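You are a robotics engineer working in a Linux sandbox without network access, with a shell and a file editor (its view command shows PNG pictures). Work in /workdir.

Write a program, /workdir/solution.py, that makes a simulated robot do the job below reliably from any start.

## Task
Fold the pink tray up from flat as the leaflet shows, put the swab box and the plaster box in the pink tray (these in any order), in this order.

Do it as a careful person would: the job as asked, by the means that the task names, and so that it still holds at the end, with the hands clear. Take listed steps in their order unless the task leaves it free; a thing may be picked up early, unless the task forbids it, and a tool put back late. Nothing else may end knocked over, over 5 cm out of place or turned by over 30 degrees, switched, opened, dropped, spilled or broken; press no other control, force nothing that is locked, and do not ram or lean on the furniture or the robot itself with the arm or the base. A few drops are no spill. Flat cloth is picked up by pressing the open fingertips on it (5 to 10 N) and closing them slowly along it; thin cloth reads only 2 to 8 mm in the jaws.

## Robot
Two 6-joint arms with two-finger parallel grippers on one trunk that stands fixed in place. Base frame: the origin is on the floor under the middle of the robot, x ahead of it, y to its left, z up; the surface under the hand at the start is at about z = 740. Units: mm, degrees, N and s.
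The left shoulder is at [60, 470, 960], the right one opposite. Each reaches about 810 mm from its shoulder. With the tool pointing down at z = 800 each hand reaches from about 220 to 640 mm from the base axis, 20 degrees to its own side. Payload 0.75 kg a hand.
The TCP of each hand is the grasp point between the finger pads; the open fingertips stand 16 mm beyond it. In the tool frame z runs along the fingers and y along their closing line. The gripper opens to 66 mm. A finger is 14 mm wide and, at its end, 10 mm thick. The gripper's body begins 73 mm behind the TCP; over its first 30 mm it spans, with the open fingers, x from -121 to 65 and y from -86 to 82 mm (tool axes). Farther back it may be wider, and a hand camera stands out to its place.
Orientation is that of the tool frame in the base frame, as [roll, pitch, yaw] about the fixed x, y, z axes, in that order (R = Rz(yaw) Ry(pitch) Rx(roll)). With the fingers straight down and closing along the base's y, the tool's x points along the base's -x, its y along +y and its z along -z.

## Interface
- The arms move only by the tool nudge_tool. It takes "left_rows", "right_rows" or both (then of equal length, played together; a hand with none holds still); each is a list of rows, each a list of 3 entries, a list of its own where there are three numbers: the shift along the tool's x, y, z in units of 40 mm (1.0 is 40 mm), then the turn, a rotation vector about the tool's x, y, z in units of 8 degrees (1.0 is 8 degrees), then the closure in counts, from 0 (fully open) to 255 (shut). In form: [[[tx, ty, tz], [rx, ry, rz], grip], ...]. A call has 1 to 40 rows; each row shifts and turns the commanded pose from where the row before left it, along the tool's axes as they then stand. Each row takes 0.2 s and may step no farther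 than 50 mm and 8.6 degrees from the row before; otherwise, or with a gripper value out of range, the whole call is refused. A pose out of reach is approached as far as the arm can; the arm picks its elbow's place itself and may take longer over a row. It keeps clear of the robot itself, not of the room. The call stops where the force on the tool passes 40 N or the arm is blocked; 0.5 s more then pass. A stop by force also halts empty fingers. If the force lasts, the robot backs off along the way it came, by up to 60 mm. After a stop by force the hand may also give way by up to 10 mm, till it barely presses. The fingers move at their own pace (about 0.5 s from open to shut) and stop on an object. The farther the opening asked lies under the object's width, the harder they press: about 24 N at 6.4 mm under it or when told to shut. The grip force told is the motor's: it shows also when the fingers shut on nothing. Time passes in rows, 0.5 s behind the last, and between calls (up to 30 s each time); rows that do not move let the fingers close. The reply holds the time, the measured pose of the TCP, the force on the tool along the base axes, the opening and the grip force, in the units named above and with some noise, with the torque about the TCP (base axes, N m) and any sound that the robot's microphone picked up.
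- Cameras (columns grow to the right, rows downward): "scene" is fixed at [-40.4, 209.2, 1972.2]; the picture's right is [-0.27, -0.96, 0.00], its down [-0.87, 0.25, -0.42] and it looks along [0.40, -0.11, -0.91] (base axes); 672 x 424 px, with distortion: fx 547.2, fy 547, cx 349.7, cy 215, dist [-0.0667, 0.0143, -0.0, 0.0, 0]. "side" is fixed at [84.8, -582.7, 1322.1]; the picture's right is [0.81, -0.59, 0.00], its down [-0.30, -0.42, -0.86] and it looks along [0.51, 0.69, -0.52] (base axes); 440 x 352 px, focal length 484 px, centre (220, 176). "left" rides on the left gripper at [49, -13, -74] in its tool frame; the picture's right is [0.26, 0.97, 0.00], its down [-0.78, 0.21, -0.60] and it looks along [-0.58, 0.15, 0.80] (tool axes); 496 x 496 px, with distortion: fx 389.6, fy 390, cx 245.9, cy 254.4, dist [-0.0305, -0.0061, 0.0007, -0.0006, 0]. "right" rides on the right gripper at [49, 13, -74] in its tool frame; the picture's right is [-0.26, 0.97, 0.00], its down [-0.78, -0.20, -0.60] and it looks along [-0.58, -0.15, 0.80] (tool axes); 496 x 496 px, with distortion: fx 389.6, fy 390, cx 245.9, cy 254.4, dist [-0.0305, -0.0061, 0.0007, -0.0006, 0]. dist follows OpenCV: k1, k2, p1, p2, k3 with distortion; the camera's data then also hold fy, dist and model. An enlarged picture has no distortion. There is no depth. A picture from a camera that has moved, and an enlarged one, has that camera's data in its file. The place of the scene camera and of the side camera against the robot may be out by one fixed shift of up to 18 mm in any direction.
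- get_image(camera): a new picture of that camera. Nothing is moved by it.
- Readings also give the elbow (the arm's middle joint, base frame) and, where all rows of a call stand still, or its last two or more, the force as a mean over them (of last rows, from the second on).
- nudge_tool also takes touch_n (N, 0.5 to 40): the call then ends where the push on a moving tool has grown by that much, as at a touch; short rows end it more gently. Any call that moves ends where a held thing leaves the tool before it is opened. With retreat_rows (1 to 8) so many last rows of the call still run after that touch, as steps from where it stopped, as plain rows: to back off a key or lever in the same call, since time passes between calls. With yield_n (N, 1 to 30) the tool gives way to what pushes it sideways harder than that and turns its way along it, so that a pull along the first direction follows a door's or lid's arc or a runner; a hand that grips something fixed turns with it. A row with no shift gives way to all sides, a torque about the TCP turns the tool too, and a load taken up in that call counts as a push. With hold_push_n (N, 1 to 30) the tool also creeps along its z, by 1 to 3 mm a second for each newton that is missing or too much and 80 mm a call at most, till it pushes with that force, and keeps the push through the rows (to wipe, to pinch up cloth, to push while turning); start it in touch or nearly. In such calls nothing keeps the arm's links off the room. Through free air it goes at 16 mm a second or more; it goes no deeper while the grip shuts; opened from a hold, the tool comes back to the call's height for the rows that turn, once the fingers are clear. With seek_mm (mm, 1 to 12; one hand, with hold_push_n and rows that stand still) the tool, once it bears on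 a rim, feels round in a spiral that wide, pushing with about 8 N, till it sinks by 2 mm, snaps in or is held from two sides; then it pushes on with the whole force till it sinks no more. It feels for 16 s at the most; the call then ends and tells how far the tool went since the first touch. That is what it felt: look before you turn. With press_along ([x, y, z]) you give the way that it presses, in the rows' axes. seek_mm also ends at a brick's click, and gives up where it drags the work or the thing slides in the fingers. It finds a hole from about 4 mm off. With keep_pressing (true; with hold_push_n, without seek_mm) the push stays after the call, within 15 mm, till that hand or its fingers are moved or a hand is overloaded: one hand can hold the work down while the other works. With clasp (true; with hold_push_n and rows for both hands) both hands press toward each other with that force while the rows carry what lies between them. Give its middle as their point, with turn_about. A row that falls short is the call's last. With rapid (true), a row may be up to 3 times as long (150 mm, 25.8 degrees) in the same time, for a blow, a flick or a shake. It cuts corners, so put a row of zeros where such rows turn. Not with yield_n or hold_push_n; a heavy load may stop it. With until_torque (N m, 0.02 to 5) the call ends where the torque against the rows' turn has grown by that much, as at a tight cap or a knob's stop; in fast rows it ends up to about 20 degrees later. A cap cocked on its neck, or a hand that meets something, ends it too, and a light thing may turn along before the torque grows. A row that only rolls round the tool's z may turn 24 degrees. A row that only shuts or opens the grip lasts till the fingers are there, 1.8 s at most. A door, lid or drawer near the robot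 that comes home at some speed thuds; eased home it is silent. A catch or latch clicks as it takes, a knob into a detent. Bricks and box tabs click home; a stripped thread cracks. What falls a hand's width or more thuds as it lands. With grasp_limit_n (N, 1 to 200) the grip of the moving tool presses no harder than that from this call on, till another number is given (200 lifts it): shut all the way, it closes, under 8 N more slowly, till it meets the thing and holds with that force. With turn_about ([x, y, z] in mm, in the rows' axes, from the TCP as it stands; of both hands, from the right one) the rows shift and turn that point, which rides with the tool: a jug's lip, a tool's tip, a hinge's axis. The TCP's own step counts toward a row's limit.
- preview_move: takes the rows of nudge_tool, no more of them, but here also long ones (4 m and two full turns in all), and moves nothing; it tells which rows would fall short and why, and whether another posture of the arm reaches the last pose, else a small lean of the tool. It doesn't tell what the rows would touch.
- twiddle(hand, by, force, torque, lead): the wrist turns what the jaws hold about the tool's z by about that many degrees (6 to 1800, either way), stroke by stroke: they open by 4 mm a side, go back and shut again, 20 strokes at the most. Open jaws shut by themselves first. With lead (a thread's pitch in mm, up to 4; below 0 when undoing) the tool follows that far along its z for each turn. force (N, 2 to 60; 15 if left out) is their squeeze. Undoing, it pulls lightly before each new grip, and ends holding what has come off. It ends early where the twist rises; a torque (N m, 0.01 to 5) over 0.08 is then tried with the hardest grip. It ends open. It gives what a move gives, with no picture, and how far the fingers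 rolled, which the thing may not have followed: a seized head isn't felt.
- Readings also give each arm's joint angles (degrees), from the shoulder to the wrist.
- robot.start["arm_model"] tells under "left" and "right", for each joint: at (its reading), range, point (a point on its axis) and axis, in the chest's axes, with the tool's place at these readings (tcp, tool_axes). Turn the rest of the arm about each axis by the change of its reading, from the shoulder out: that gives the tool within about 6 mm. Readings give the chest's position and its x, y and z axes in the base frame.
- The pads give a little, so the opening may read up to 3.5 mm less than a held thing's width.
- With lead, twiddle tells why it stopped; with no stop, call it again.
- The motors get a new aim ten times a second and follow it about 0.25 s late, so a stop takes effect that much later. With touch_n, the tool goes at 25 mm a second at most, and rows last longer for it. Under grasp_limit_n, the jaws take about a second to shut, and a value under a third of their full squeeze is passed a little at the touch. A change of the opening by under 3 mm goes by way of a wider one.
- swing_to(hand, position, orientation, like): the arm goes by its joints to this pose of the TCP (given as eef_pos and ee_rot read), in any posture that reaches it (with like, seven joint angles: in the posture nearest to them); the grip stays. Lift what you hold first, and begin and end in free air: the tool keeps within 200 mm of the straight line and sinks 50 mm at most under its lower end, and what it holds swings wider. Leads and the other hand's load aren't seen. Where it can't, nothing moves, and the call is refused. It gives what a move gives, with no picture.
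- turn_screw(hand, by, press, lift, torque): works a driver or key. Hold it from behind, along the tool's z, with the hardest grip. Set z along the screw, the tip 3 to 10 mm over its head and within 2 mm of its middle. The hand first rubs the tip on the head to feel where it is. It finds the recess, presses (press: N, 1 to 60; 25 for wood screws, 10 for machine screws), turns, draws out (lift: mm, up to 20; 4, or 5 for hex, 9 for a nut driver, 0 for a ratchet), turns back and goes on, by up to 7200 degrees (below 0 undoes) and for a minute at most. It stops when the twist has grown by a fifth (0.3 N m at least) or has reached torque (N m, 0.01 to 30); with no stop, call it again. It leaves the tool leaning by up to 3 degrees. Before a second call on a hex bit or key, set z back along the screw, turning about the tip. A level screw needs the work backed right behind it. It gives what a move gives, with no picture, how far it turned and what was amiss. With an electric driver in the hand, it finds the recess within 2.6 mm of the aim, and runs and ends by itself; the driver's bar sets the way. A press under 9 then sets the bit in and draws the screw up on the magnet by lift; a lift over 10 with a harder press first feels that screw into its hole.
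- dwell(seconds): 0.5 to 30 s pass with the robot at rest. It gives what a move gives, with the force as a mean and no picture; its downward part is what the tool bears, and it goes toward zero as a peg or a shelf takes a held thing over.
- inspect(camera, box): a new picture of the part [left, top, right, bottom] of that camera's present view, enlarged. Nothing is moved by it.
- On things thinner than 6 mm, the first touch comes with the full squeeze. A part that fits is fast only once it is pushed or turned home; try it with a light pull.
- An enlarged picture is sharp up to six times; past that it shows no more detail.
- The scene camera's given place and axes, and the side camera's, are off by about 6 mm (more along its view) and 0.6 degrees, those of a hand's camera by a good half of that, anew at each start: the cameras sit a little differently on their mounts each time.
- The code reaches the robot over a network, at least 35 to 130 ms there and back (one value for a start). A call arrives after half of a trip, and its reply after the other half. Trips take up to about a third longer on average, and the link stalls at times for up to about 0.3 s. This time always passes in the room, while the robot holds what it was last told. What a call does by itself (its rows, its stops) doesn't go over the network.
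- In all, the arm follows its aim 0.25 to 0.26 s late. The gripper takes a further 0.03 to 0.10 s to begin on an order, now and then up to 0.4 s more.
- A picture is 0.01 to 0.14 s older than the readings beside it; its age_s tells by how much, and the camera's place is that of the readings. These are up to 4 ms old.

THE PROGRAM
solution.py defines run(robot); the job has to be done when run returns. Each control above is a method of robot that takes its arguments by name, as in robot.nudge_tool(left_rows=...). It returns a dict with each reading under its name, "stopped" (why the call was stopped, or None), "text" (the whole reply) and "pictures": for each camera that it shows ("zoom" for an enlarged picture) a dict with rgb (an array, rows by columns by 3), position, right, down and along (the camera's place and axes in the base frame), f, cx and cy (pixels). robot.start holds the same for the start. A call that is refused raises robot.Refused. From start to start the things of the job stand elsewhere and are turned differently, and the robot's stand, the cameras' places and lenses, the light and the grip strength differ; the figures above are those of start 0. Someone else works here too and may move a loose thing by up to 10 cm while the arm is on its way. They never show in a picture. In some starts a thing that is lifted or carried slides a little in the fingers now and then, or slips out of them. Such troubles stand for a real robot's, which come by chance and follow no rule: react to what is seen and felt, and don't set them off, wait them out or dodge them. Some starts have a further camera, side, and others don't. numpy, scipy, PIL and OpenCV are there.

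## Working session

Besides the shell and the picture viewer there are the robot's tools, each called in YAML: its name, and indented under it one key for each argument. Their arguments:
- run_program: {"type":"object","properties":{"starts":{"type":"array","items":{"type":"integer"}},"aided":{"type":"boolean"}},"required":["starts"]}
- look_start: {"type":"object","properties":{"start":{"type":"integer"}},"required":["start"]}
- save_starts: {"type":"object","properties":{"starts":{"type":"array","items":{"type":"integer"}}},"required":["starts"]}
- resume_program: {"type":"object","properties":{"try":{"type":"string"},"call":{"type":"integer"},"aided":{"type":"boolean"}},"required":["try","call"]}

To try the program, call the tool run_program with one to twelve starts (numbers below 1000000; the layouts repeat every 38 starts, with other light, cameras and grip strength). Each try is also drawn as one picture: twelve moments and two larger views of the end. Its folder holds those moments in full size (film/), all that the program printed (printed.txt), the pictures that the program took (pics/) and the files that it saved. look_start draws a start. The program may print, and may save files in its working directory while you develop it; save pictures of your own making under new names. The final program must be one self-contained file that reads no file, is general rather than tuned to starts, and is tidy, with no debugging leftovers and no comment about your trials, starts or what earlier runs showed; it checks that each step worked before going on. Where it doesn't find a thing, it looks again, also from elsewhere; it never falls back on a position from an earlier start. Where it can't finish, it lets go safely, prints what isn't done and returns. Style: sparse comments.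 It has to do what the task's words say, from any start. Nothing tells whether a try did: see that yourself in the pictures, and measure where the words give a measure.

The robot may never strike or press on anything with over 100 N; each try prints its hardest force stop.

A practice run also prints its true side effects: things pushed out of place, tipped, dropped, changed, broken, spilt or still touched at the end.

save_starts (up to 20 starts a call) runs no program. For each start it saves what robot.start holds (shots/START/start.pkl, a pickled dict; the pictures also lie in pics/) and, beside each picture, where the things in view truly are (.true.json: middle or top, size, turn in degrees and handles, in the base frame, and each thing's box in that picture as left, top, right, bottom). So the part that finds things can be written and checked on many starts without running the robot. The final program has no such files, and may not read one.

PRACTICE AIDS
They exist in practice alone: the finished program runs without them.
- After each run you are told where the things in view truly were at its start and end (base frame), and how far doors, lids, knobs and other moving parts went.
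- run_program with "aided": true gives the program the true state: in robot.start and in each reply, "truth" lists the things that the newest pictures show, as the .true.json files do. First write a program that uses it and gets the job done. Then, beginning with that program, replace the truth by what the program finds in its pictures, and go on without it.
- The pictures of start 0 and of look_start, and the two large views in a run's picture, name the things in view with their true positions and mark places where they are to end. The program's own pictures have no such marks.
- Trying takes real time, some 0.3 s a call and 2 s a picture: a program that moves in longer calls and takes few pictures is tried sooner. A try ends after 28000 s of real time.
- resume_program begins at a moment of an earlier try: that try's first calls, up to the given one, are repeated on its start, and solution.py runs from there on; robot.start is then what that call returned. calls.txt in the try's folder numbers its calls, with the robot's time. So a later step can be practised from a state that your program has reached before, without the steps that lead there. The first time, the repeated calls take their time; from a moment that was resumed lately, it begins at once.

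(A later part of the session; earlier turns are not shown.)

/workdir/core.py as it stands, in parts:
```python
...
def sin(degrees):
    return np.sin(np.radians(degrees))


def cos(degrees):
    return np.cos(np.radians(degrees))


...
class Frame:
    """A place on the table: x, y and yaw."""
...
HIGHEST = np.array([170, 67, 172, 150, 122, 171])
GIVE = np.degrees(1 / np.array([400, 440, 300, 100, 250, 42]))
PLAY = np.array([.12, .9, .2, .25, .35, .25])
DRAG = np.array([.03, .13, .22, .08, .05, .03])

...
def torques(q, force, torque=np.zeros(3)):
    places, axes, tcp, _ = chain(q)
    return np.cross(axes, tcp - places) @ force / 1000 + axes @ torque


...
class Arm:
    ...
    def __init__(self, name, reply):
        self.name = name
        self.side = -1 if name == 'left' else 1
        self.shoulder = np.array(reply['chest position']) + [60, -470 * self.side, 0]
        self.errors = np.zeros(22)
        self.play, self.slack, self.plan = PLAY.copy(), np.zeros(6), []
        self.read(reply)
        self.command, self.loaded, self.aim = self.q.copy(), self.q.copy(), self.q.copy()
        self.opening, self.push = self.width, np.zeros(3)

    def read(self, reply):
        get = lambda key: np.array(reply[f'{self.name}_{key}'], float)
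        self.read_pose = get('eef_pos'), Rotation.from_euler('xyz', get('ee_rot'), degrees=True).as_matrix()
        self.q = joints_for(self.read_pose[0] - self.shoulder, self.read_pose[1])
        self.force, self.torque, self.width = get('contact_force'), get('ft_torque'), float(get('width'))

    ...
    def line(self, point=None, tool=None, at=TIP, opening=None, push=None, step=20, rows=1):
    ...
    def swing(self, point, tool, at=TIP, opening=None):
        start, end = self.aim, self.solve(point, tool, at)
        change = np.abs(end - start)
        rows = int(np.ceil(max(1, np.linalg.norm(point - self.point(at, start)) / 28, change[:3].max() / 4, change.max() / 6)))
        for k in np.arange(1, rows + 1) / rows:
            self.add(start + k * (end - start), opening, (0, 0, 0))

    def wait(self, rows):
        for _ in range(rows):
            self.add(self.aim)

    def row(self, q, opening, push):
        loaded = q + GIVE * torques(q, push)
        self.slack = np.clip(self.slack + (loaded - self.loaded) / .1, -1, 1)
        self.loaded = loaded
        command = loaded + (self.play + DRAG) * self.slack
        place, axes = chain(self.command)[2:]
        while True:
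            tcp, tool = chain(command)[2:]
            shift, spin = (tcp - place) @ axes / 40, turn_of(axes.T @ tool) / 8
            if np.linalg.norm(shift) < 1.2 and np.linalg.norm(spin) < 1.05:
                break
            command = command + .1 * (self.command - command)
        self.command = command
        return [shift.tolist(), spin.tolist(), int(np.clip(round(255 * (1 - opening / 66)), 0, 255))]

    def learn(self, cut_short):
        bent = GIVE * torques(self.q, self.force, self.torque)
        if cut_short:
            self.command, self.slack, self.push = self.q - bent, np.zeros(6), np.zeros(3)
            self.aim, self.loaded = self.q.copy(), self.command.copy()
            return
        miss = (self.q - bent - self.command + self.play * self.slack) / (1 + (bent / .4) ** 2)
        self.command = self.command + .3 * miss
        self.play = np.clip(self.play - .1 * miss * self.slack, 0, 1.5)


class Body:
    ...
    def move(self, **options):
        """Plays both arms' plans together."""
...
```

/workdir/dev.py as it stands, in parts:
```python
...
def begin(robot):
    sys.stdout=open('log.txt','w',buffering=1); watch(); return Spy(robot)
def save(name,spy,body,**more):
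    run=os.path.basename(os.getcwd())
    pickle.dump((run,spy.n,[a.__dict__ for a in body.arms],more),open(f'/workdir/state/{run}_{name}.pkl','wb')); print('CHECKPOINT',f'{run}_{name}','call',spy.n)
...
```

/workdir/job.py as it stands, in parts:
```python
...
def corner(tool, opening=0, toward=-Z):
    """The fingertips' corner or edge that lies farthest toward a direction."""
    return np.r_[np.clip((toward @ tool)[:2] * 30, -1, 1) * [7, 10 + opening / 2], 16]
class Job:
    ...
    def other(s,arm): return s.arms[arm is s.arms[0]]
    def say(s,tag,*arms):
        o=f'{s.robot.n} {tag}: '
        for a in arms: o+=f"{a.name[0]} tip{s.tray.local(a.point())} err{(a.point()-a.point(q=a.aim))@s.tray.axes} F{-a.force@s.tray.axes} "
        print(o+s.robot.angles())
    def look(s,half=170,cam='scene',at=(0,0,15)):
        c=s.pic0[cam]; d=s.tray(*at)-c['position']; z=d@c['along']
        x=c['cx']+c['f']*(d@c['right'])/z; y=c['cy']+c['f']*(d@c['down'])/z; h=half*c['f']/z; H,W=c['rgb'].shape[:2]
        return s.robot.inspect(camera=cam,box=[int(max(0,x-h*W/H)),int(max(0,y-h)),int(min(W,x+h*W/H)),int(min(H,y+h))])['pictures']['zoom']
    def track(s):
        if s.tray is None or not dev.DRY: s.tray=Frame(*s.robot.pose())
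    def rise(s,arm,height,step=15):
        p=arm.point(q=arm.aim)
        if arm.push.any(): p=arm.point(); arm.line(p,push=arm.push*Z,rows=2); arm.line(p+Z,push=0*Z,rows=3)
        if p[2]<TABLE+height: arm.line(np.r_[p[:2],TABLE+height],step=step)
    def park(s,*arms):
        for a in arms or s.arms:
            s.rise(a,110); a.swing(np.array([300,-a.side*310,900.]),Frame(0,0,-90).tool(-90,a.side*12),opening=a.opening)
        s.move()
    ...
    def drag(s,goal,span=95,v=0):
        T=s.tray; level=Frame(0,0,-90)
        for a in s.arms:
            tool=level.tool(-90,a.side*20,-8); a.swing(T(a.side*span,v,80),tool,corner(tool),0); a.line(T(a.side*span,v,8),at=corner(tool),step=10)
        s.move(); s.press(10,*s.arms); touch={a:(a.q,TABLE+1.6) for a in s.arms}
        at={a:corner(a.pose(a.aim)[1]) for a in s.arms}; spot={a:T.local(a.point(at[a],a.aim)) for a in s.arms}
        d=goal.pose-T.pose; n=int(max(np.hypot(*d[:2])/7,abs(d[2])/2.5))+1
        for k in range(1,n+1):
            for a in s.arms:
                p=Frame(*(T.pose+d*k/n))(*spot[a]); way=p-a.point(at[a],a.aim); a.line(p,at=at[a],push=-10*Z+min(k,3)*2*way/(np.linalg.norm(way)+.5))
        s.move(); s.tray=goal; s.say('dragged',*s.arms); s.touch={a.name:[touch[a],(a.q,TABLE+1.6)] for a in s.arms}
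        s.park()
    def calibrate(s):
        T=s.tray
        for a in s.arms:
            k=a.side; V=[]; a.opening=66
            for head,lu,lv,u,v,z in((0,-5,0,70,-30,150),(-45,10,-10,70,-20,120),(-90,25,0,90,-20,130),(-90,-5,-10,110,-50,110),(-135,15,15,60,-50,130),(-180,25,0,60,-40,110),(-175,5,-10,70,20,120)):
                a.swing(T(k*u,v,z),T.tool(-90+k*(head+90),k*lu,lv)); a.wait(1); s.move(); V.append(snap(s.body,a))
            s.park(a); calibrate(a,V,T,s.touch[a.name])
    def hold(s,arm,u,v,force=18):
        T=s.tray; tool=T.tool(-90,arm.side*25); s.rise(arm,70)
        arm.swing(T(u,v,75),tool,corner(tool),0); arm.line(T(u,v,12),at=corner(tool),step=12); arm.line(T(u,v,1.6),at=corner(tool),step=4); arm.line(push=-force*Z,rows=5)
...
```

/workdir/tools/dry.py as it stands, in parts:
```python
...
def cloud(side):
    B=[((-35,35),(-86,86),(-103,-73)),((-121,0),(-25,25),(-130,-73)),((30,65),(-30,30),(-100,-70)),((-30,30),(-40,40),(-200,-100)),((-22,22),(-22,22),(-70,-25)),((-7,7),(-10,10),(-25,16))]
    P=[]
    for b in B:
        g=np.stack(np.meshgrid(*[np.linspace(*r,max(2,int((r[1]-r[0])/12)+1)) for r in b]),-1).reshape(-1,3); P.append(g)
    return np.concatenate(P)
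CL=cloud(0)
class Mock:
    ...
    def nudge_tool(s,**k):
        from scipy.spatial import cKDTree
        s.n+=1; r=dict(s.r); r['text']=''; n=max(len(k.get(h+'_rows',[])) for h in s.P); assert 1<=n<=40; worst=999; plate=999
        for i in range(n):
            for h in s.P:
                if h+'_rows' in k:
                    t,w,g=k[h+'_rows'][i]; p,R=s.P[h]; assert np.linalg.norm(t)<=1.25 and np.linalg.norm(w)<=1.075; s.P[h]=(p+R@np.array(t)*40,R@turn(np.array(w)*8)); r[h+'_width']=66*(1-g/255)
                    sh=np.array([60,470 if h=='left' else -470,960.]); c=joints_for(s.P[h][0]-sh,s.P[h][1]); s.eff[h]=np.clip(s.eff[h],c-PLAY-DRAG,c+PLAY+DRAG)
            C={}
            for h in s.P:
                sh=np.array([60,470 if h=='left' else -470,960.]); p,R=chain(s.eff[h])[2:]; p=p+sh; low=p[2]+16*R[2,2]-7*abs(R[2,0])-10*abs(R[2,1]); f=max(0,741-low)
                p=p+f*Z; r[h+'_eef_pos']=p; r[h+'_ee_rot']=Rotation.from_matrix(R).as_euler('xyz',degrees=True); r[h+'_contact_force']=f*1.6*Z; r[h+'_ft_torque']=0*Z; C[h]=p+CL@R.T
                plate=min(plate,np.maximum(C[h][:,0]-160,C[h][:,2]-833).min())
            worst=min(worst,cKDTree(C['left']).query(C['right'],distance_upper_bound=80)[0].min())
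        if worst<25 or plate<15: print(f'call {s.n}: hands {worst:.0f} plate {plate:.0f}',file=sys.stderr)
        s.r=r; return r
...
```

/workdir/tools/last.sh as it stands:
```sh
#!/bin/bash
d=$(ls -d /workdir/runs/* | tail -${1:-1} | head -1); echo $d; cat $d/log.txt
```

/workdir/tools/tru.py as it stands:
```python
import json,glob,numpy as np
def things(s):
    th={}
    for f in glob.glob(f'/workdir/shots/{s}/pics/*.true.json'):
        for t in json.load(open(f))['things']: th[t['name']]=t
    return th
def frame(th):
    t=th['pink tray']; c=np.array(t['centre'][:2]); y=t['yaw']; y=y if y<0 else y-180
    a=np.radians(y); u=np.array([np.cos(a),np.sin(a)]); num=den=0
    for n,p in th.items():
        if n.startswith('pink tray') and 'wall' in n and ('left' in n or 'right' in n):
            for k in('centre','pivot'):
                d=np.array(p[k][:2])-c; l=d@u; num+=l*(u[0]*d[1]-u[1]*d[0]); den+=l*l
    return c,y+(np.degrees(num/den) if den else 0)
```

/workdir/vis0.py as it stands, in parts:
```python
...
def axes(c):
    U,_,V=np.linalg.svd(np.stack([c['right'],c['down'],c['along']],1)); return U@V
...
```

View /workdir/view/a.png

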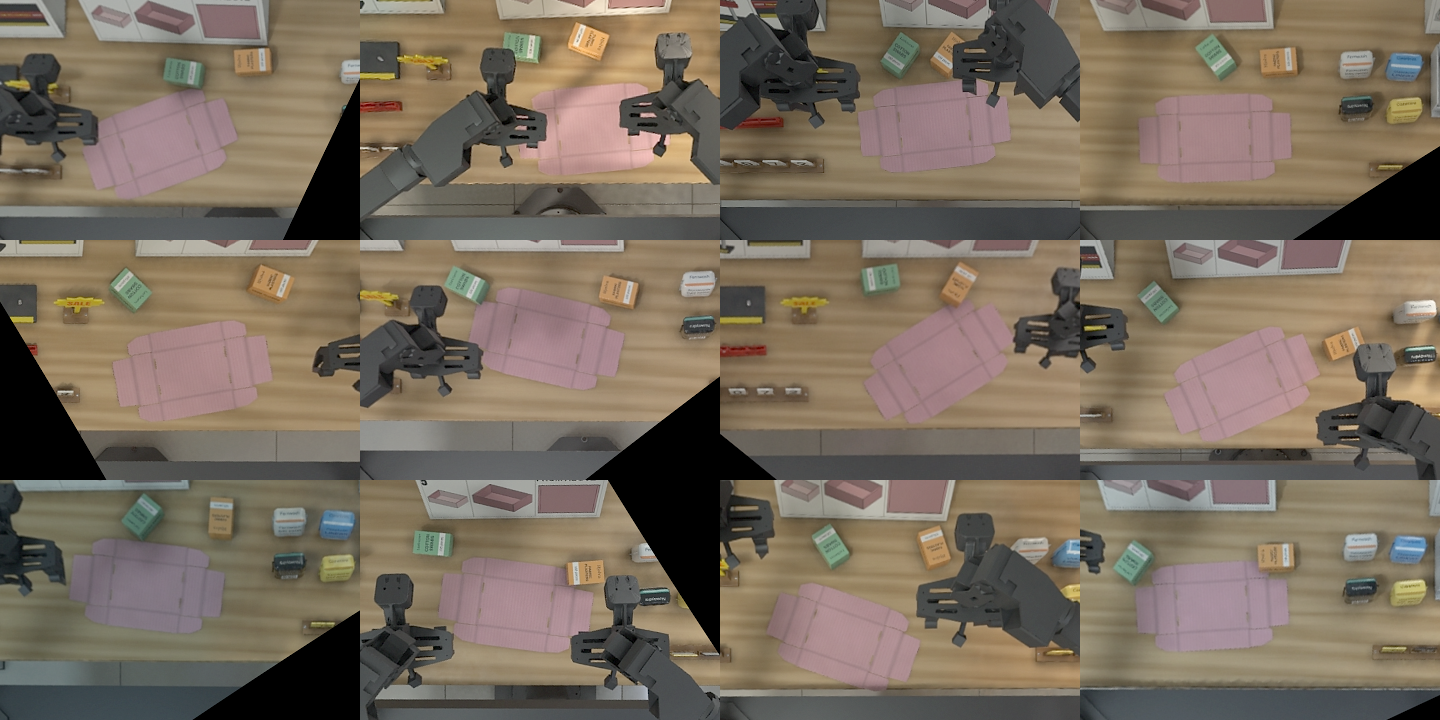

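```bash
cd /workdir
python - <<'E'
s=open('core.py').read()
s=s.replace("GIVE = np.degrees(1 / np.array([400, 440, 300, 100, 250, 42]))","GIVE = np.array([.34, .16, .16, .9, .29, 1.8])")
s=s.replace("PLAY = np.array([.12, .9, .2, .25, .35, .25])\nDRAG = np.array([.03, .13, .22, .08, .05, .03])","PLAY = np.array([.08, .85, .2, .2, .25, .2])\nDRAG = np.array([.07, .16, .2, .08, .12, .05])")
s=s.replace("""        loaded = q + GIVE * torques(q, push)
        self.slack = np.clip(self.slack + (loaded - self.loaded) / .1, -1, 1)
        self.loaded = loaded
        command = loaded + (self.play + DRAG) * self.slack
""","""        bend = GIVE * torques(q, push)
        loading = (bend - self.bend) * (np.abs(bend) > np.abs(self.bend))
        self.slack = np.clip(self.slack + (q - self.sent + loading) / (.3 if push.any() else .12), -1, 1)
        self.sent, self.bend = q, bend
        command = q + bend + (self.play + DRAG) * self.slack
""")
s=s.replace("self.command, self.loaded, self.aim = self.q.copy(), self.q.copy(), self.q.copy()","self.command = self.sent = self.aim = self.q\n        self.bend = np.zeros(6)")
s=s.replace("""            self.command, self.slack, self.push = self.q - bent, np.zeros(6), np.zeros(3)
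            self.aim, self.loaded = self.q.copy(), self.command.copy()
            return
""","""            self.command = self.sent = self.aim = self.q
            self.slack, self.bend, self.push = np.zeros(6), np.zeros(6), np.zeros(3)
        if cut_short or self.push.any():
            return
""")
open('core.py','w').write(s)
s=open('tools/dry.py').read()
s=s.replace("B=[((-35,35),(-86,86),(-103,-73)),((-121,0),(-25,25),(-130,-73)),((30,65),(-30,30),(-100,-70)),","B=[((-25,25),(-65-side,65+side),(-103,-73)),((-121,0),(-27,27),(-130,-73)),((30,65),(-25,25),(-100,-70)),").replace("CL=cloud(0)","CL=cloud(0); CO=cloud(21)").replace("C[h]=p+CL@R.T","C[h]=p+(CO if r[h+'_width']>30 else CL)@R.T")
open('tools/dry.py','w').write(s)
s=open('job.py').read()
s=s[:s.index('    def hold(')]+'''    def hold(s,arm,u,v,force=22,lean=22):
        T=s.tray; tool=T.tool(-90,arm.side*lean); at=corner(tool); s.rise(arm,70)
        arm.swing(T(u,v,80),tool,at,0); arm.line(T(u,v,12),at=at,step=12); arm.line(T(u,v,1.6),at=at,step=3); arm.wait(1); arm.line(push=-force*Z,rows=6)
    def long_wall(s,k,arm,over=150):
        T=s.tray; holder=s.other(arm); u=arm.side*35; inward=-k*T.axes[:,1]
        tool=T.tool(-90,arm.side*8,-k*8); at=corner(tool,0,inward-Z)
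        s.hold(holder,-u,-k*40); arm.swing(T(u,k*115,70),tool,at,0); arm.line(T(u,k*115,10),at=at,step=12); s.move(); s.say('held',holder,arm); s.track(); T=s.tray
        arm.line(T(u,k*113,0),at=at,step=3); arm.line(push=-2*Z,rows=2); s.move(); s.say('down',arm)
        arm.line(T(u,k*108.2,0),at=at,step=2); arm.line(push=-3*Z+12*inward,rows=3); s.move(); s.say('preload',arm,holder)
        def arc(a,r=47.2,below=0): return T(u,k*(61+r*cos(a)),.8+r*sin(a)-below)
        def force(a,along,across): return along*(cos(a)*inward-sin(a)*Z)+across*(sin(a)*inward+cos(a)*Z)
        for a in(6,14,24):
            arm.line(arc(a,below=.8),at=at,push=force(a,12,a/10),step=2); s.move(); s.say(f'lift {a}',arm)
        arm.line(T(u,k*115,18),at=at,push=0*Z,step=3); arm.line(T(u,k*115,2),at=at,step=4); s.move(); s.say('rest',arm)
        tool=T.tool(-90,arm.side*15,-k*0)
        arm.line(T(u,k*108,2),tool,at=at,step=2); arm.line(push=force(10,9,0),rows=2)
        for a in(25,45,65):
            arm.line(arc(a,below=6),at=at,push=force(a,9-a/12,3),step=3); s.move(); s.say(f'lift {a}',arm)
        for a in(90,105,120,135,over):
            n=sin(a)*inward+cos(a)*Z
            arm.line(arc(a,38)-.8*n,at=at,push=4*n,step=4); s.move(); s.say(f'fold {a}',arm)
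        s.look(100,'side')
        arm.line(T(u,k*45,70),at=at,push=0*Z,step=5); s.move(); s.say('free',arm)
'''
s=s.replace("push=-10*Z+min(k,3)*2*way/(np.linalg.norm(way)+.5))","push=-10*Z+min(k,3)*1.8*way/(np.linalg.norm(way)+.5))")
open('job.py','w').write(s)
E
cat > solution.py <<'E'
import sys; sys.path.insert(0,'/workdir')
import dev
from job import *
def run(robot):
    robot=dev.begin(robot); J=Job(robot); J.pic0=robot.start['pictures']; J.track(); L,R=J.arms
    try:
        J.park(); J.look(); J.track(); J.drag(Frame(337,0,-90)); J.look(); J.track(); J.say('after drag')
        J.calibrate(); J.look(); dev.save('cal',robot,J.body,pic0=J.pic0)
        J.long_wall(1,R); J.park(); J.look(); J.track(); J.say('parked')
        J.long_wall(-1,R); J.park(); J.look(); J.track(); J.say('parked'); dev.save('walls',robot,J.body,pic0=J.pic0)
    except Trouble as e: print('TROUBLE',e)
E
python tools/dry.py 0
```

```text
call 40: hands 13 plate 66
call 41: hands 17 plate 66
call 42: hands 8 plate 66
call 43: hands 8 plate 66
call 44: hands 8 plate 66
call 45: hands 10 plate 66
call 46: hands 12 plate 66
call 47: hands 22 plate 66
call 59: hands 13 plate 7
call 60: hands 21 plate 2
call 61: hands 21 plate 7
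call 64: hands 25 plate 28
call 65: hands 20 plate 2
call 66: hands 25 plate -3
call 67: hands 33 plate 13
call 72: hands 22 plate 69
call 73: hands 16 plate 75
call 75: hands 16 plate 59
dry run ended;
```

run_program:
  starts: [0]
  aided: true

```text
start 0: the program ran to its end; ended at 118 s after 63 calls; force stops 1, the hardest at 40 N; side effects: none; picture: runs/023_start0/film.png
truly, at the start (base frame, mm): pink tray middle [391.0, 92.0, 741.0], turned -112.0 degrees; swab box middle [544.0, 10.0, 758.0], turned 144.0 degrees; pink tray inside top [394.0, 90.0, 742.0], turned -112.0 degrees; plaster box middle [542.0, -135.0, 758.0], turned -24.0 degrees; sale burst middle [479.0, 375.0, 812.0], turned -90.0 degrees; pink tray left inner wall middle [454.0, 245.0, 741.0], turned to 0.0 degrees (shut 90.0, open 0.0); pink tray left wall top middle [444.0, 221.0, 741.0], turned to 0.0 degrees (shut 90.0, open 0.0); pink tray left outer wall middle [434.0, 197.0, 741.0], turned to 0.0 degrees (shut 90.0, open 0.0); pink tray left front ear middle [358.0, 230.0, 741.0], turned to 0.0 degrees (shut 90.0, open 0.0); pink tray left back ear middle [511.0, 166.0, 741.0], turned to 0.0 degrees (shut 90.0, open 0.0); figure two tile middle [286.0, 403.0, 776.0], turned -90.0 degrees; pink tray front wall middle [312.0, 124.0, 741.0], turned to 0.0 degrees (shut 90.0, open 0.0); pink tray right inner wall middle [327.0, -62.0, 741.0], turned to 0.0 degrees (shut 90.0, open 0.0); pink tray back wall middle [469.0, 59.0, 741.0], turned to -0.0 degrees (shut 90.0, open 0.0); pink tray right wall top middle [337.0, -38.0, 741.0], turned to 0.0 degrees (shut 90.0, open 0.0); pink tray right outer wall middle [347.0, -14.0, 741.0], turned to 0.0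 degrees (shut 90.0, open 0.0)
truly, at the end (base frame, mm): pink tray middle [349.0, 4.0, 741.0], turned -98.0 degrees; swab box middle [544.0, 10.0, 758.0], turned 144.0 degrees; pink tray inside top [353.0, 4.0, 742.0], turned -98.0 degrees; plaster box middle [542.0, -135.0, 758.0], turned -24.0 degrees; pink tray front wall middle [265.0, 15.0, 741.0], turned to -0.0 degrees (shut 90.0, open 0.0); pink tray back wall middle [417.0, -5.0, 763.0], turned to 71.8 degrees (shut 90.0, open 0.0); pink tray left back ear middle [432.0, 109.0, 762.0], turned to -1.0 degrees (shut 90.0, open 0.0); pink tray right front ear middle [252.0, -99.0, 741.0], turned to 0.7 degrees (shut 90.0, open 0.0); pink tray left outer wall middle [364.0, 118.0, 741.0], turned to 0.6 degrees (shut 90.0, open 0.0); pink tray left wall top middle [368.0, 143.0, 742.0], turned to 0.1 degrees (shut 90.0, open 0.0); pink tray right outer wall middle [334.0, -109.0, 741.0], turned to 0.4 degrees (shut 90.0, open 0.0); pink tray left inner wall middle [371.0, 169.0, 742.0], turned to 0.0 degrees (shut 90.0, open 0.0); pink tray left front ear middle [282.0, 129.0, 741.0], turned to 0.4 degrees (shut 90.0, open 0.0); pink tray right back ear middle [402.0, -119.0, 762.0], turned to -1.0 degrees (shut 90.0, open 0.0); pink tray right wall top middle [331.0, -135.0, 741.0], turned to 0.6 degrees (shut 90.0, open 0.0); pink tray right inner wall middle [327.0, -160.0, 742.0], turned to 0.1 degrees (shut 90.0, open 0.0)
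truly, parts that move: pink tray left inner wall turns from 90 (shut) to 0 (open) degrees: 0 at the start, 0 to 0.1 on the way, 0 at the end; pink tray left wall top turns from 90 (shut) to 0 (open) degrees: 0 at the start, 0 to 0.1 on the way, 0.1 at the end; pink tray left outer wall turns from 90 (shut) to 0 (open) degrees: 0 at the start, 0 to 0.6 on the way, 0.6 at the end; pink tray left front ear turns from 90 (shut) to 0 (open) degrees: 0 at the start, 0 to 0.4 on the way, 0.4 at the end; pink tray left back ear turns from 90 (shut) to 0 (open) degrees: 0 at the start, -2.4 to 0.1 on the way, -1 at the end; pink tray front wall turns from 90 (shut) to 0 (open) degrees: 0 at the start, 0 to 0.3 on the way, -0 at the end; pink tray right inner wall turns from 90 (shut) to 0 (open) degrees: 0 at the start, 0 to 0.1 on the way, 0.1 at the end; pink tray back wall turns from 90 (shut) to 0 (open) degrees: -0 at the start, -0 to 139.2 on the way, 71.8 at the end
```

```bash
cd /workdir; tools/last.sh
```

```text
/workdir/runs/023_start0
4 press: l tip[-88.5   5.9   3.4] err[ 0.5 -3.8 -7. ] F[-1.2 -2.4 -2.9] r tip[85.1  1.7  6.6] err[ 1.2 -1.  -2.2] F[ -0.5   1.  -12. ] [ 391.    92.  -112.4] z0 t0 | 
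5 press: l tip[-88.6   5.9   1.7] err[ 0.4 -3.8 -1.3] F[  2.1   7.5 -16.7] r tip[85.   2.   6.5] err[ 1.1 -0.7  0.4] F[ -2.9   0.7 -13.8] [ 391.    92.  -112.4] z0 t0 | 
6 dragged: l tip[-87.2   2.6   3. ] err[-1.4 -4.1 -0. ] F[ 3.2  0.6 -2.6] r tip[86.4  7.5  6.9] err[0.7 0.8 0.8] F[ 6.5 -2.3 -5.9] [348.    6.  -98.2] z0 t0 | 
8 after drag: [348.    5.  -98.3] z0 t0 | 
left inl 1314 1743 rms 0.44 off [ 0.3 -0.2 -0.  -1.6 -1.5 -2.3] sag [0.0, -0.01, 0.06, 0.21, 0.14, 0.0] bp [-4.1  0.9 -0.2] mp [-3.5 -2.6  4.9] touch [-1.   0.5]
right inl 1319 1754 rms 0.50 off [ 1.   0.3  0.1 -2.2  2.1 -0.8] sag [0.0, -0.04, 0.08, 0.14, 0.17, 0.0] bp [10.1 -1.   2.2] mp [-6.8  1.7  3.5] touch [-0.4  0.1]
CHECKPOINT 023_start0_cal call 39
40 held: l tip[-26.7 -40.2   4.7] err[-1.  -0.2 -0.6] F[ -3.8  -3.8 -17.6] r tip[ 27.5 118.5   6.8] err[ 2.3 -3.4 -5.6] F[-0.7  0.9 -1.2] [348.    5.  -98.3] z0 t0 | 
41 down: r tip[ 28.8 118.6   3.7] err[ 3.6 -1.3  1.3] F[-10.5   7.2 -11.9] [348.    5.  -98.3] z0 t0 | 
42 preload: r tip[ 28.  118.2   3.8] err[2.8 3.2 1.4] F[ -4.8 -11.1 -10.1] l tip[-26.8 -40.2   4.5] err[-1.1 -0.3 -0.9] F[ -1.9  -2.3 -24.5] [348.    5.  -98.3] z0 t0 | 
43 lift 6: r tip[ 26.7 113.4   4.3] err[ 1.4 -1.3 -3. ] F[  2.5 -13.    0. ] [347.    4.  -98.6] z0 t0 | 
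44 lift 14: r tip[20.5 95.8  6.1] err[ -4.7 -17.9  -7.6] F[ 3.9 -5.5 -0.2] [347.    4.  -98.8] z0 t0 | 
45 lift 24: r tip[20.8 85.3  6. ] err[ -4.4 -25.7 -15.6] F[ 4.8 -2.8  1.5] [347.    4.  -98.8] z0 t0 | 
46 rest: r tip[ 26.8 120.6   4. ] err[ 1.6 -1.2 -0.3] F[-7.2  5.8 -6.4] [347.    4.  -98.8] z0 t0 | 
47 lift 25: r tip[ 28.  109.4  11.8] err[ 2.7 -1.3 -5.5] F[  4.7 -12.3   2.2] [346.    4.  -99.9] z0 t0 | BW=8
48 lift 45: r tip[ 30.7 103.8  24.3] err[ 5.3  2.4 -6.5] F[  3.9 -10.9   1.7] [ 344.     3.  -100.9] z0 t0 | BW=24
49 lift 65: r tip[30.8 94.8 36.7] err[ 5.5  6.9 -3.4] F[  2.7 -10.2  -1.2] [ 344.     3.  -100.9] z0 t0 | BW=43
50 fold 90: r tip[29.9 80.1 46.9] err[ 4.5 11.3  5.5] F[-1.  -7.1 -5.2] [ 344.     3.  -100.9] z0 t0 | BW=66
51 fold 105: r tip[29.2 70.6 49.6] err[ 3.9 11.7  9.4] F[-4.5 -6.9 -9. ] [ 344.     3.  -100.9] z0 t0 | BW=78
52 fold 120: r tip[28.5 59.3 50.4] err[ 3.1  9.6 13.7] F[ -8.7  -3.5 -13.3] [ 344.     3.  -100.9] z0 t0 | BW=92
53 fold 135: r tip[22.  43.3 46.3] err[-3.4  1.7 15.5] F[-0.7 -0.9 -3.6] [ 344.     3.  -100.9] z0 t0 | BW=116
54 fold 150: r tip[21.9 34.2 29.7] err[-3.4 -1.2  6.7] F[ 2.1 -1.9 -7.6] [ 344.     3.  -100.9] z0 t0 | BW=139 LBE=-2 RBE=-2
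56 free: r tip[28.8 49.  65.3] err[ 3.4 -2.9 -7.2] F[-0.9 -0.2  2.6] [ 344.     3.  -100.9] z0 t0 | BW=72 LBE=-1 RBE=-1
58 parked: [ 343.     4.  -100.9] z0 t0 | RBE=-1
59 held: l tip[-26.9  38.8   4.8] err[-1.2 -1.3 -0.6] F[ -0.9   0.9 -20.3] r tip[  27.6 -120.5    8.5] err[ 2.4  1.3 -3.9] F[ 0.6 -0.1 -1.9] [ 343.     4.  -100.8] z0 t0 | BW=72 LBE=-1 RBE=-1
60 down: r tip[  27.5 -119.5    3.2] err[2.2 0.4 0.9] F[ -6.3   1.9 -13.9] [ 343.     4.  -100.8] z0 t0 | BW=72 LBE=-1 RBE=-1
61 preload: r tip[  27.8 -113.8    3.4] err[2.5 1.2 1.1] F[-10.1  12.9 -10.6] l tip[-26.9  39.    4.7] err[-1.3 -1.1 -0.7] F[ -0.5   0.6 -19.8] [ 343.     4.  -100.7] z0 t0 | BW=72 LBE=-1 RBE=-1
62 lift 6: r tip[  28.7 -108.7    4.4] err[ 3.5  6.1 -2.9] F[-0.4  8.8  1.6] [347.    2.  -98.4] z0 t0 | BW=72 LBE=-1 RBE=-1
TEXT 63 stops so far: 1, the hardest at 40 N / stopped in row 4 (left hand): the force on the tool passed its limit at 40 N (the readings are from after the stop); the commanded pose is now the measured one stopped in row 4 (left hand): the force on the tool passed its limit at 40 N (the readings are from after the stop); the commanded pose is now the measured one
TROUBLE a move was cut short (stopped in row 4 (left hand): the force on the tool passed its limit at 40 N (the readings are from after the stop); the commanded pose is now the measured one)
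```

```bash
cd /workdir && ls && wc -l *.py tools/*
```

```text
__pycache__
cal.py
core.py
dev.py
job.py
lib0.py
mot.py
pics
runs
shots
solution.py
start0
state
tools
view
vis0.py
   28 cal.py
  227 core.py
   46 dev.py
   76 job.py
   73 lib0.py
   89 mot.py
   11 solution.py
   65 vis0.py
   20 tools/cal1.py
   43 tools/cal2.py
   16 tools/cam.py
   40 tools/dry.py
   17 tools/etau.py
    2 tools/last.sh
   13 tools/mont.py
   10 tools/starts.py
    9 tools/stiff.py
   14 tools/tru.py
  799 total
```

```bash
cd /workdir && cat core.py
```

```text
import cv2
import numpy as np
from scipy import ndimage
from scipy.spatial.transform import Rotation

TABLE = 740.
X, Y, Z = np.eye(3)
TIP = np.array([0, 0, 16.])


class Trouble(Exception):
    """The job cannot go on."""


def turn(degrees):
    return Rotation.from_rotvec(np.radians(degrees)).as_matrix()


def turn_of(matrix):
    return np.degrees(Rotation.from_matrix(matrix).as_rotvec())


def sin(degrees):
    return np.sin(np.radians(degrees))


def cos(degrees):
    return np.cos(np.radians(degrees))


def about_y(a):
    return np.array([[cos(a), 0, sin(a)], [0, 1, 0], [-sin(a), 0, cos(a)]])


def about_z(a):
    return np.array([[cos(a), -sin(a), 0], [sin(a), cos(a), 0], [0, 0, 1]])


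class Frame:
    """A place on the table: x, y and yaw."""

    def __init__(self, x, y, yaw):
        self.pose = np.array([x, y, yaw], float)
        self.origin = np.array([x, y, TABLE])
        self.axes = about_z(yaw)

    def __call__(self, *point):
        return self.origin + self.axes @ np.array(point, float)

    def local(self, points):
        return (points - self.origin) @ self.axes

    def tool(self, heading, lean_u=0, lean_v=0):
        """Fingers down, camera side toward heading, wrist leaning by so many degrees."""
        return self.axes @ turn([-lean_v, lean_u, 0]) @ about_z(heading) @ np.diag([1., -1, -1])


# ---------------------------------------------------------------- arms

UPPER_ARM, FOREARM, HAND = np.array([59.5, 0, 300]), 300., 199.8
LOWEST = np.array([-170, -100, 16, -150, 6, -171])
HIGHEST = np.array([170, 67, 172, 150, 122, 171])
GIVE = np.array([.34, .16, .16, .9, .29, 1.8])
PLAY = np.array([.08, .85, .2, .2, .25, .2])
DRAG = np.array([.07, .16, .2, .08, .12, .05])


def chain(q):
    """Joint places and axes, TCP and tool axes, all from the shoulder."""
    waist = about_z(q[0])
    upper = waist @ about_y(q[1])
    fore = upper @ about_y(q[2])
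    rolled = fore @ about_z(q[3])
    tool = rolled @ about_y(q[4]) @ about_z(q[5])
    elbow = upper @ UPPER_ARM
    wrist = elbow + FOREARM * fore[:, 2]
    places = np.array([0 * Z, 0 * Z, elbow, elbow, wrist, wrist])
    axes = np.array([Z, waist[:, 1], waist[:, 1], fore[:, 2], rolled[:, 1], tool[:, 2]])
    return places, axes, wrist + HAND * tool[:, 2], tool


def joints_for(tcp, tool):
    wrist = tcp - HAND * tool[:, 2]
    upper = np.linalg.norm(UPPER_ARM)
    bend = (wrist @ wrist - upper ** 2 - FOREARM ** 2) / (2 * upper * FOREARM)
    bend = np.degrees(np.arccos(np.clip(bend, -1, 1)))
    waist, slope, inner, crank = np.degrees(np.arctan2(
        [wrist[1], np.hypot(*wrist[:2]), FOREARM * sin(bend), UPPER_ARM[0]],
        [wrist[0], wrist[2], upper + FOREARM * cos(bend), UPPER_ARM[2]]))
    m = (about_z(waist) @ about_y(slope - inner + bend)).T @ tool
    hand = np.arctan2([m[1, 2], np.hypot(m[0, 2], m[1, 2]), m[2, 1]], [m[0, 2], m[2, 2], -m[2, 0]])
    return np.r_[waist, slope - inner - crank, bend + crank, np.degrees(hand)]


def torques(q, force, torque=np.zeros(3)):
    places, axes, tcp, _ = chain(q)
    return np.cross(axes, tcp - places) @ force / 1000 + axes @ torque


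def weight_torques(q):
    places, axes, _, tool = chain(q)
    masses = ((8, places[2] / 2, 1), (7.5, (places[2] + places[4]) / 2, 2), (10, places[4] + 110 * tool[:, 2], 4))
    arms = sum(n * (np.arange(6) <= last)[:, None] * (middle - places) for n, middle, last in masses)
    return (axes * np.cross(arms, -Z)).sum(1) / 1000


class Arm:
    """Plans in true coordinates and offsets joint errors, play and softness in its commands."""

    def __init__(self, name, reply):
        self.name = name
        self.side = -1 if name == 'left' else 1
        self.shoulder = np.array(reply['chest position']) + [60, -470 * self.side, 0]
        self.errors = np.zeros(22)
        self.play, self.slack, self.plan = PLAY.copy(), np.zeros(6), []
        self.read(reply)
        self.command = self.sent = self.aim = self.q
        self.bend = np.zeros(6)
        self.opening, self.push = self.width, np.zeros(3)

    def read(self, reply):
        get = lambda key: np.array(reply[f'{self.name}_{key}'], float)
        self.read_pose = get('eef_pos'), Rotation.from_euler('xyz', get('ee_rot'), degrees=True).as_matrix()
        self.q = joints_for(self.read_pose[0] - self.shoulder, self.read_pose[1])
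        self.force, self.torque, self.width = get('contact_force'), get('ft_torque'), float(get('width'))

    def pose(self, q=None, errors=None):
        q = self.q if q is None else q
        e = self.errors if errors is None else errors
        tcp, tool = chain(q + e[:6] + e[6:12] * weight_torques(q))[2:]
        return self.shoulder + e[12:15] + tcp, tool

    def point(self, at=TIP, q=None):
        tcp, tool = self.pose(q)
        return tcp + tool @ at

    def solve(self, point, tool, at=TIP):
        e = self.errors
        q = joints_for(point - tool @ at - self.shoulder - e[12:15], tool)
        return q - e[:6] - e[6:12] * weight_torques(q)

    def reaches(self, q, margin=0):
        return bool((q > LOWEST + margin).all() and (q < HIGHEST - margin).all())

    def add(self, q, opening=None, push=None):
        if not self.reaches(q):
            raise Trouble(f'the {self.name} hand cannot reach its work {q.round()}')
        self.aim = q
        self.opening = self.opening if opening is None else opening
        self.push = self.push if push is None else np.array(push, float)
        self.plan.append((q, self.opening, self.push))

    def line(self, point=None, tool=None, at=TIP, opening=None, push=None, step=20, rows=1):
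        start, before, opened, pushed = self.point(at, self.aim), self.pose(self.aim)[1], self.opening, self.push
        shift = 0 * start if point is None else point - start
        spin = 0 * start if tool is None else turn_of(before.T @ tool)
        more = 0 * start if push is None else push - pushed
        rows = int(np.ceil(max(rows, np.linalg.norm(shift) / step, np.linalg.norm(spin) / 5, np.linalg.norm(more) / 4)))
        for k in np.arange(1, rows + 1) / rows:
            self.add(self.solve(start + k * shift, before @ turn(k * spin), at),
                     None if opening is None else opened + k * (opening - opened), pushed + k * more)

    def swing(self, point, tool, at=TIP, opening=None):
        start, end = self.aim, self.solve(point, tool, at)
        change = np.abs(end - start)
        rows = int(np.ceil(max(1, np.linalg.norm(point - self.point(at, start)) / 28, change[:3].max() / 4, change.max() / 6)))
        for k in np.arange(1, rows + 1) / rows:
            self.add(start + k * (end - start), opening, (0, 0, 0))

    def wait(self, rows):
        for _ in range(rows):
            self.add(self.aim)

    def row(self, q, opening, push):
        bend = GIVE * torques(q, push)
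        loading = (bend - self.bend) * (np.abs(bend) > np.abs(self.bend))
        self.slack = np.clip(self.slack + (q - self.sent + loading) / (.3 if push.any() else .12), -1, 1)
        self.sent, self.bend = q, bend
        command = q + bend + (self.play + DRAG) * self.slack
        place, axes = chain(self.command)[2:]
        while True:
            tcp, tool = chain(command)[2:]
            shift, spin = (tcp - place) @ axes / 40, turn_of(axes.T @ tool) / 8
            if np.linalg.norm(shift) < 1.2 and np.linalg.norm(spin) < 1.05:
                break
            command = command + .1 * (self.command - command)
        self.command = command
        return [shift.tolist(), spin.tolist(), int(np.clip(round(255 * (1 - opening / 66)), 0, 255))]

    def learn(self, cut_short):
        bent = GIVE * torques(self.q, self.force, self.torque)
        if cut_short:
            self.command = self.sent = self.aim = self.q
            self.slack, self.bend, self.push = np.zeros(6), np.zeros(6), np.zeros(3)
        if cut_short or self.push.any():
            return
        miss = (self.q - bent - self.command + self.play * self.slack) / (1 + (bent / .4) ** 2)
        self.command = self.command + .3 * miss
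        self.play = np.clip(self.play - .1 * miss * self.slack, 0, 1.5)


class Body:
    def __init__(self, robot):
        self.robot = robot
        self.left, self.right = self.arms = Arm('left', robot.start), Arm('right', robot.start)

    def take(self, reply):
        self.reply = reply
        for arm in self.arms:
            arm.read(reply)
        return reply

    def move(self, **options):
        """Plays both arms' plans together."""
        busy = [arm for arm in self.arms if arm.plan]
        length = max((len(arm.plan) for arm in busy), default=0)
        plans = {arm: arm.plan + arm.plan[-1:] * (length - len(arm.plan)) for arm in busy}
        for arm in busy:
            arm.plan = []
        for first in range(0, length, 40):
            rows = {f'{arm.name}_rows': [arm.row(*step) for step in plans[arm][first:first + 40]] for arm in busy}
            reply = self.take(self.robot.nudge_tool(**rows, **options))
            cut_short = reply['stopped'] or ('out of reach' in reply['text'] and 'out of reach')
            for arm in busy:
                arm.learn(cut_short)
            if cut_short:
                raise Trouble(f'a move was cut short ({cut_short})')
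```

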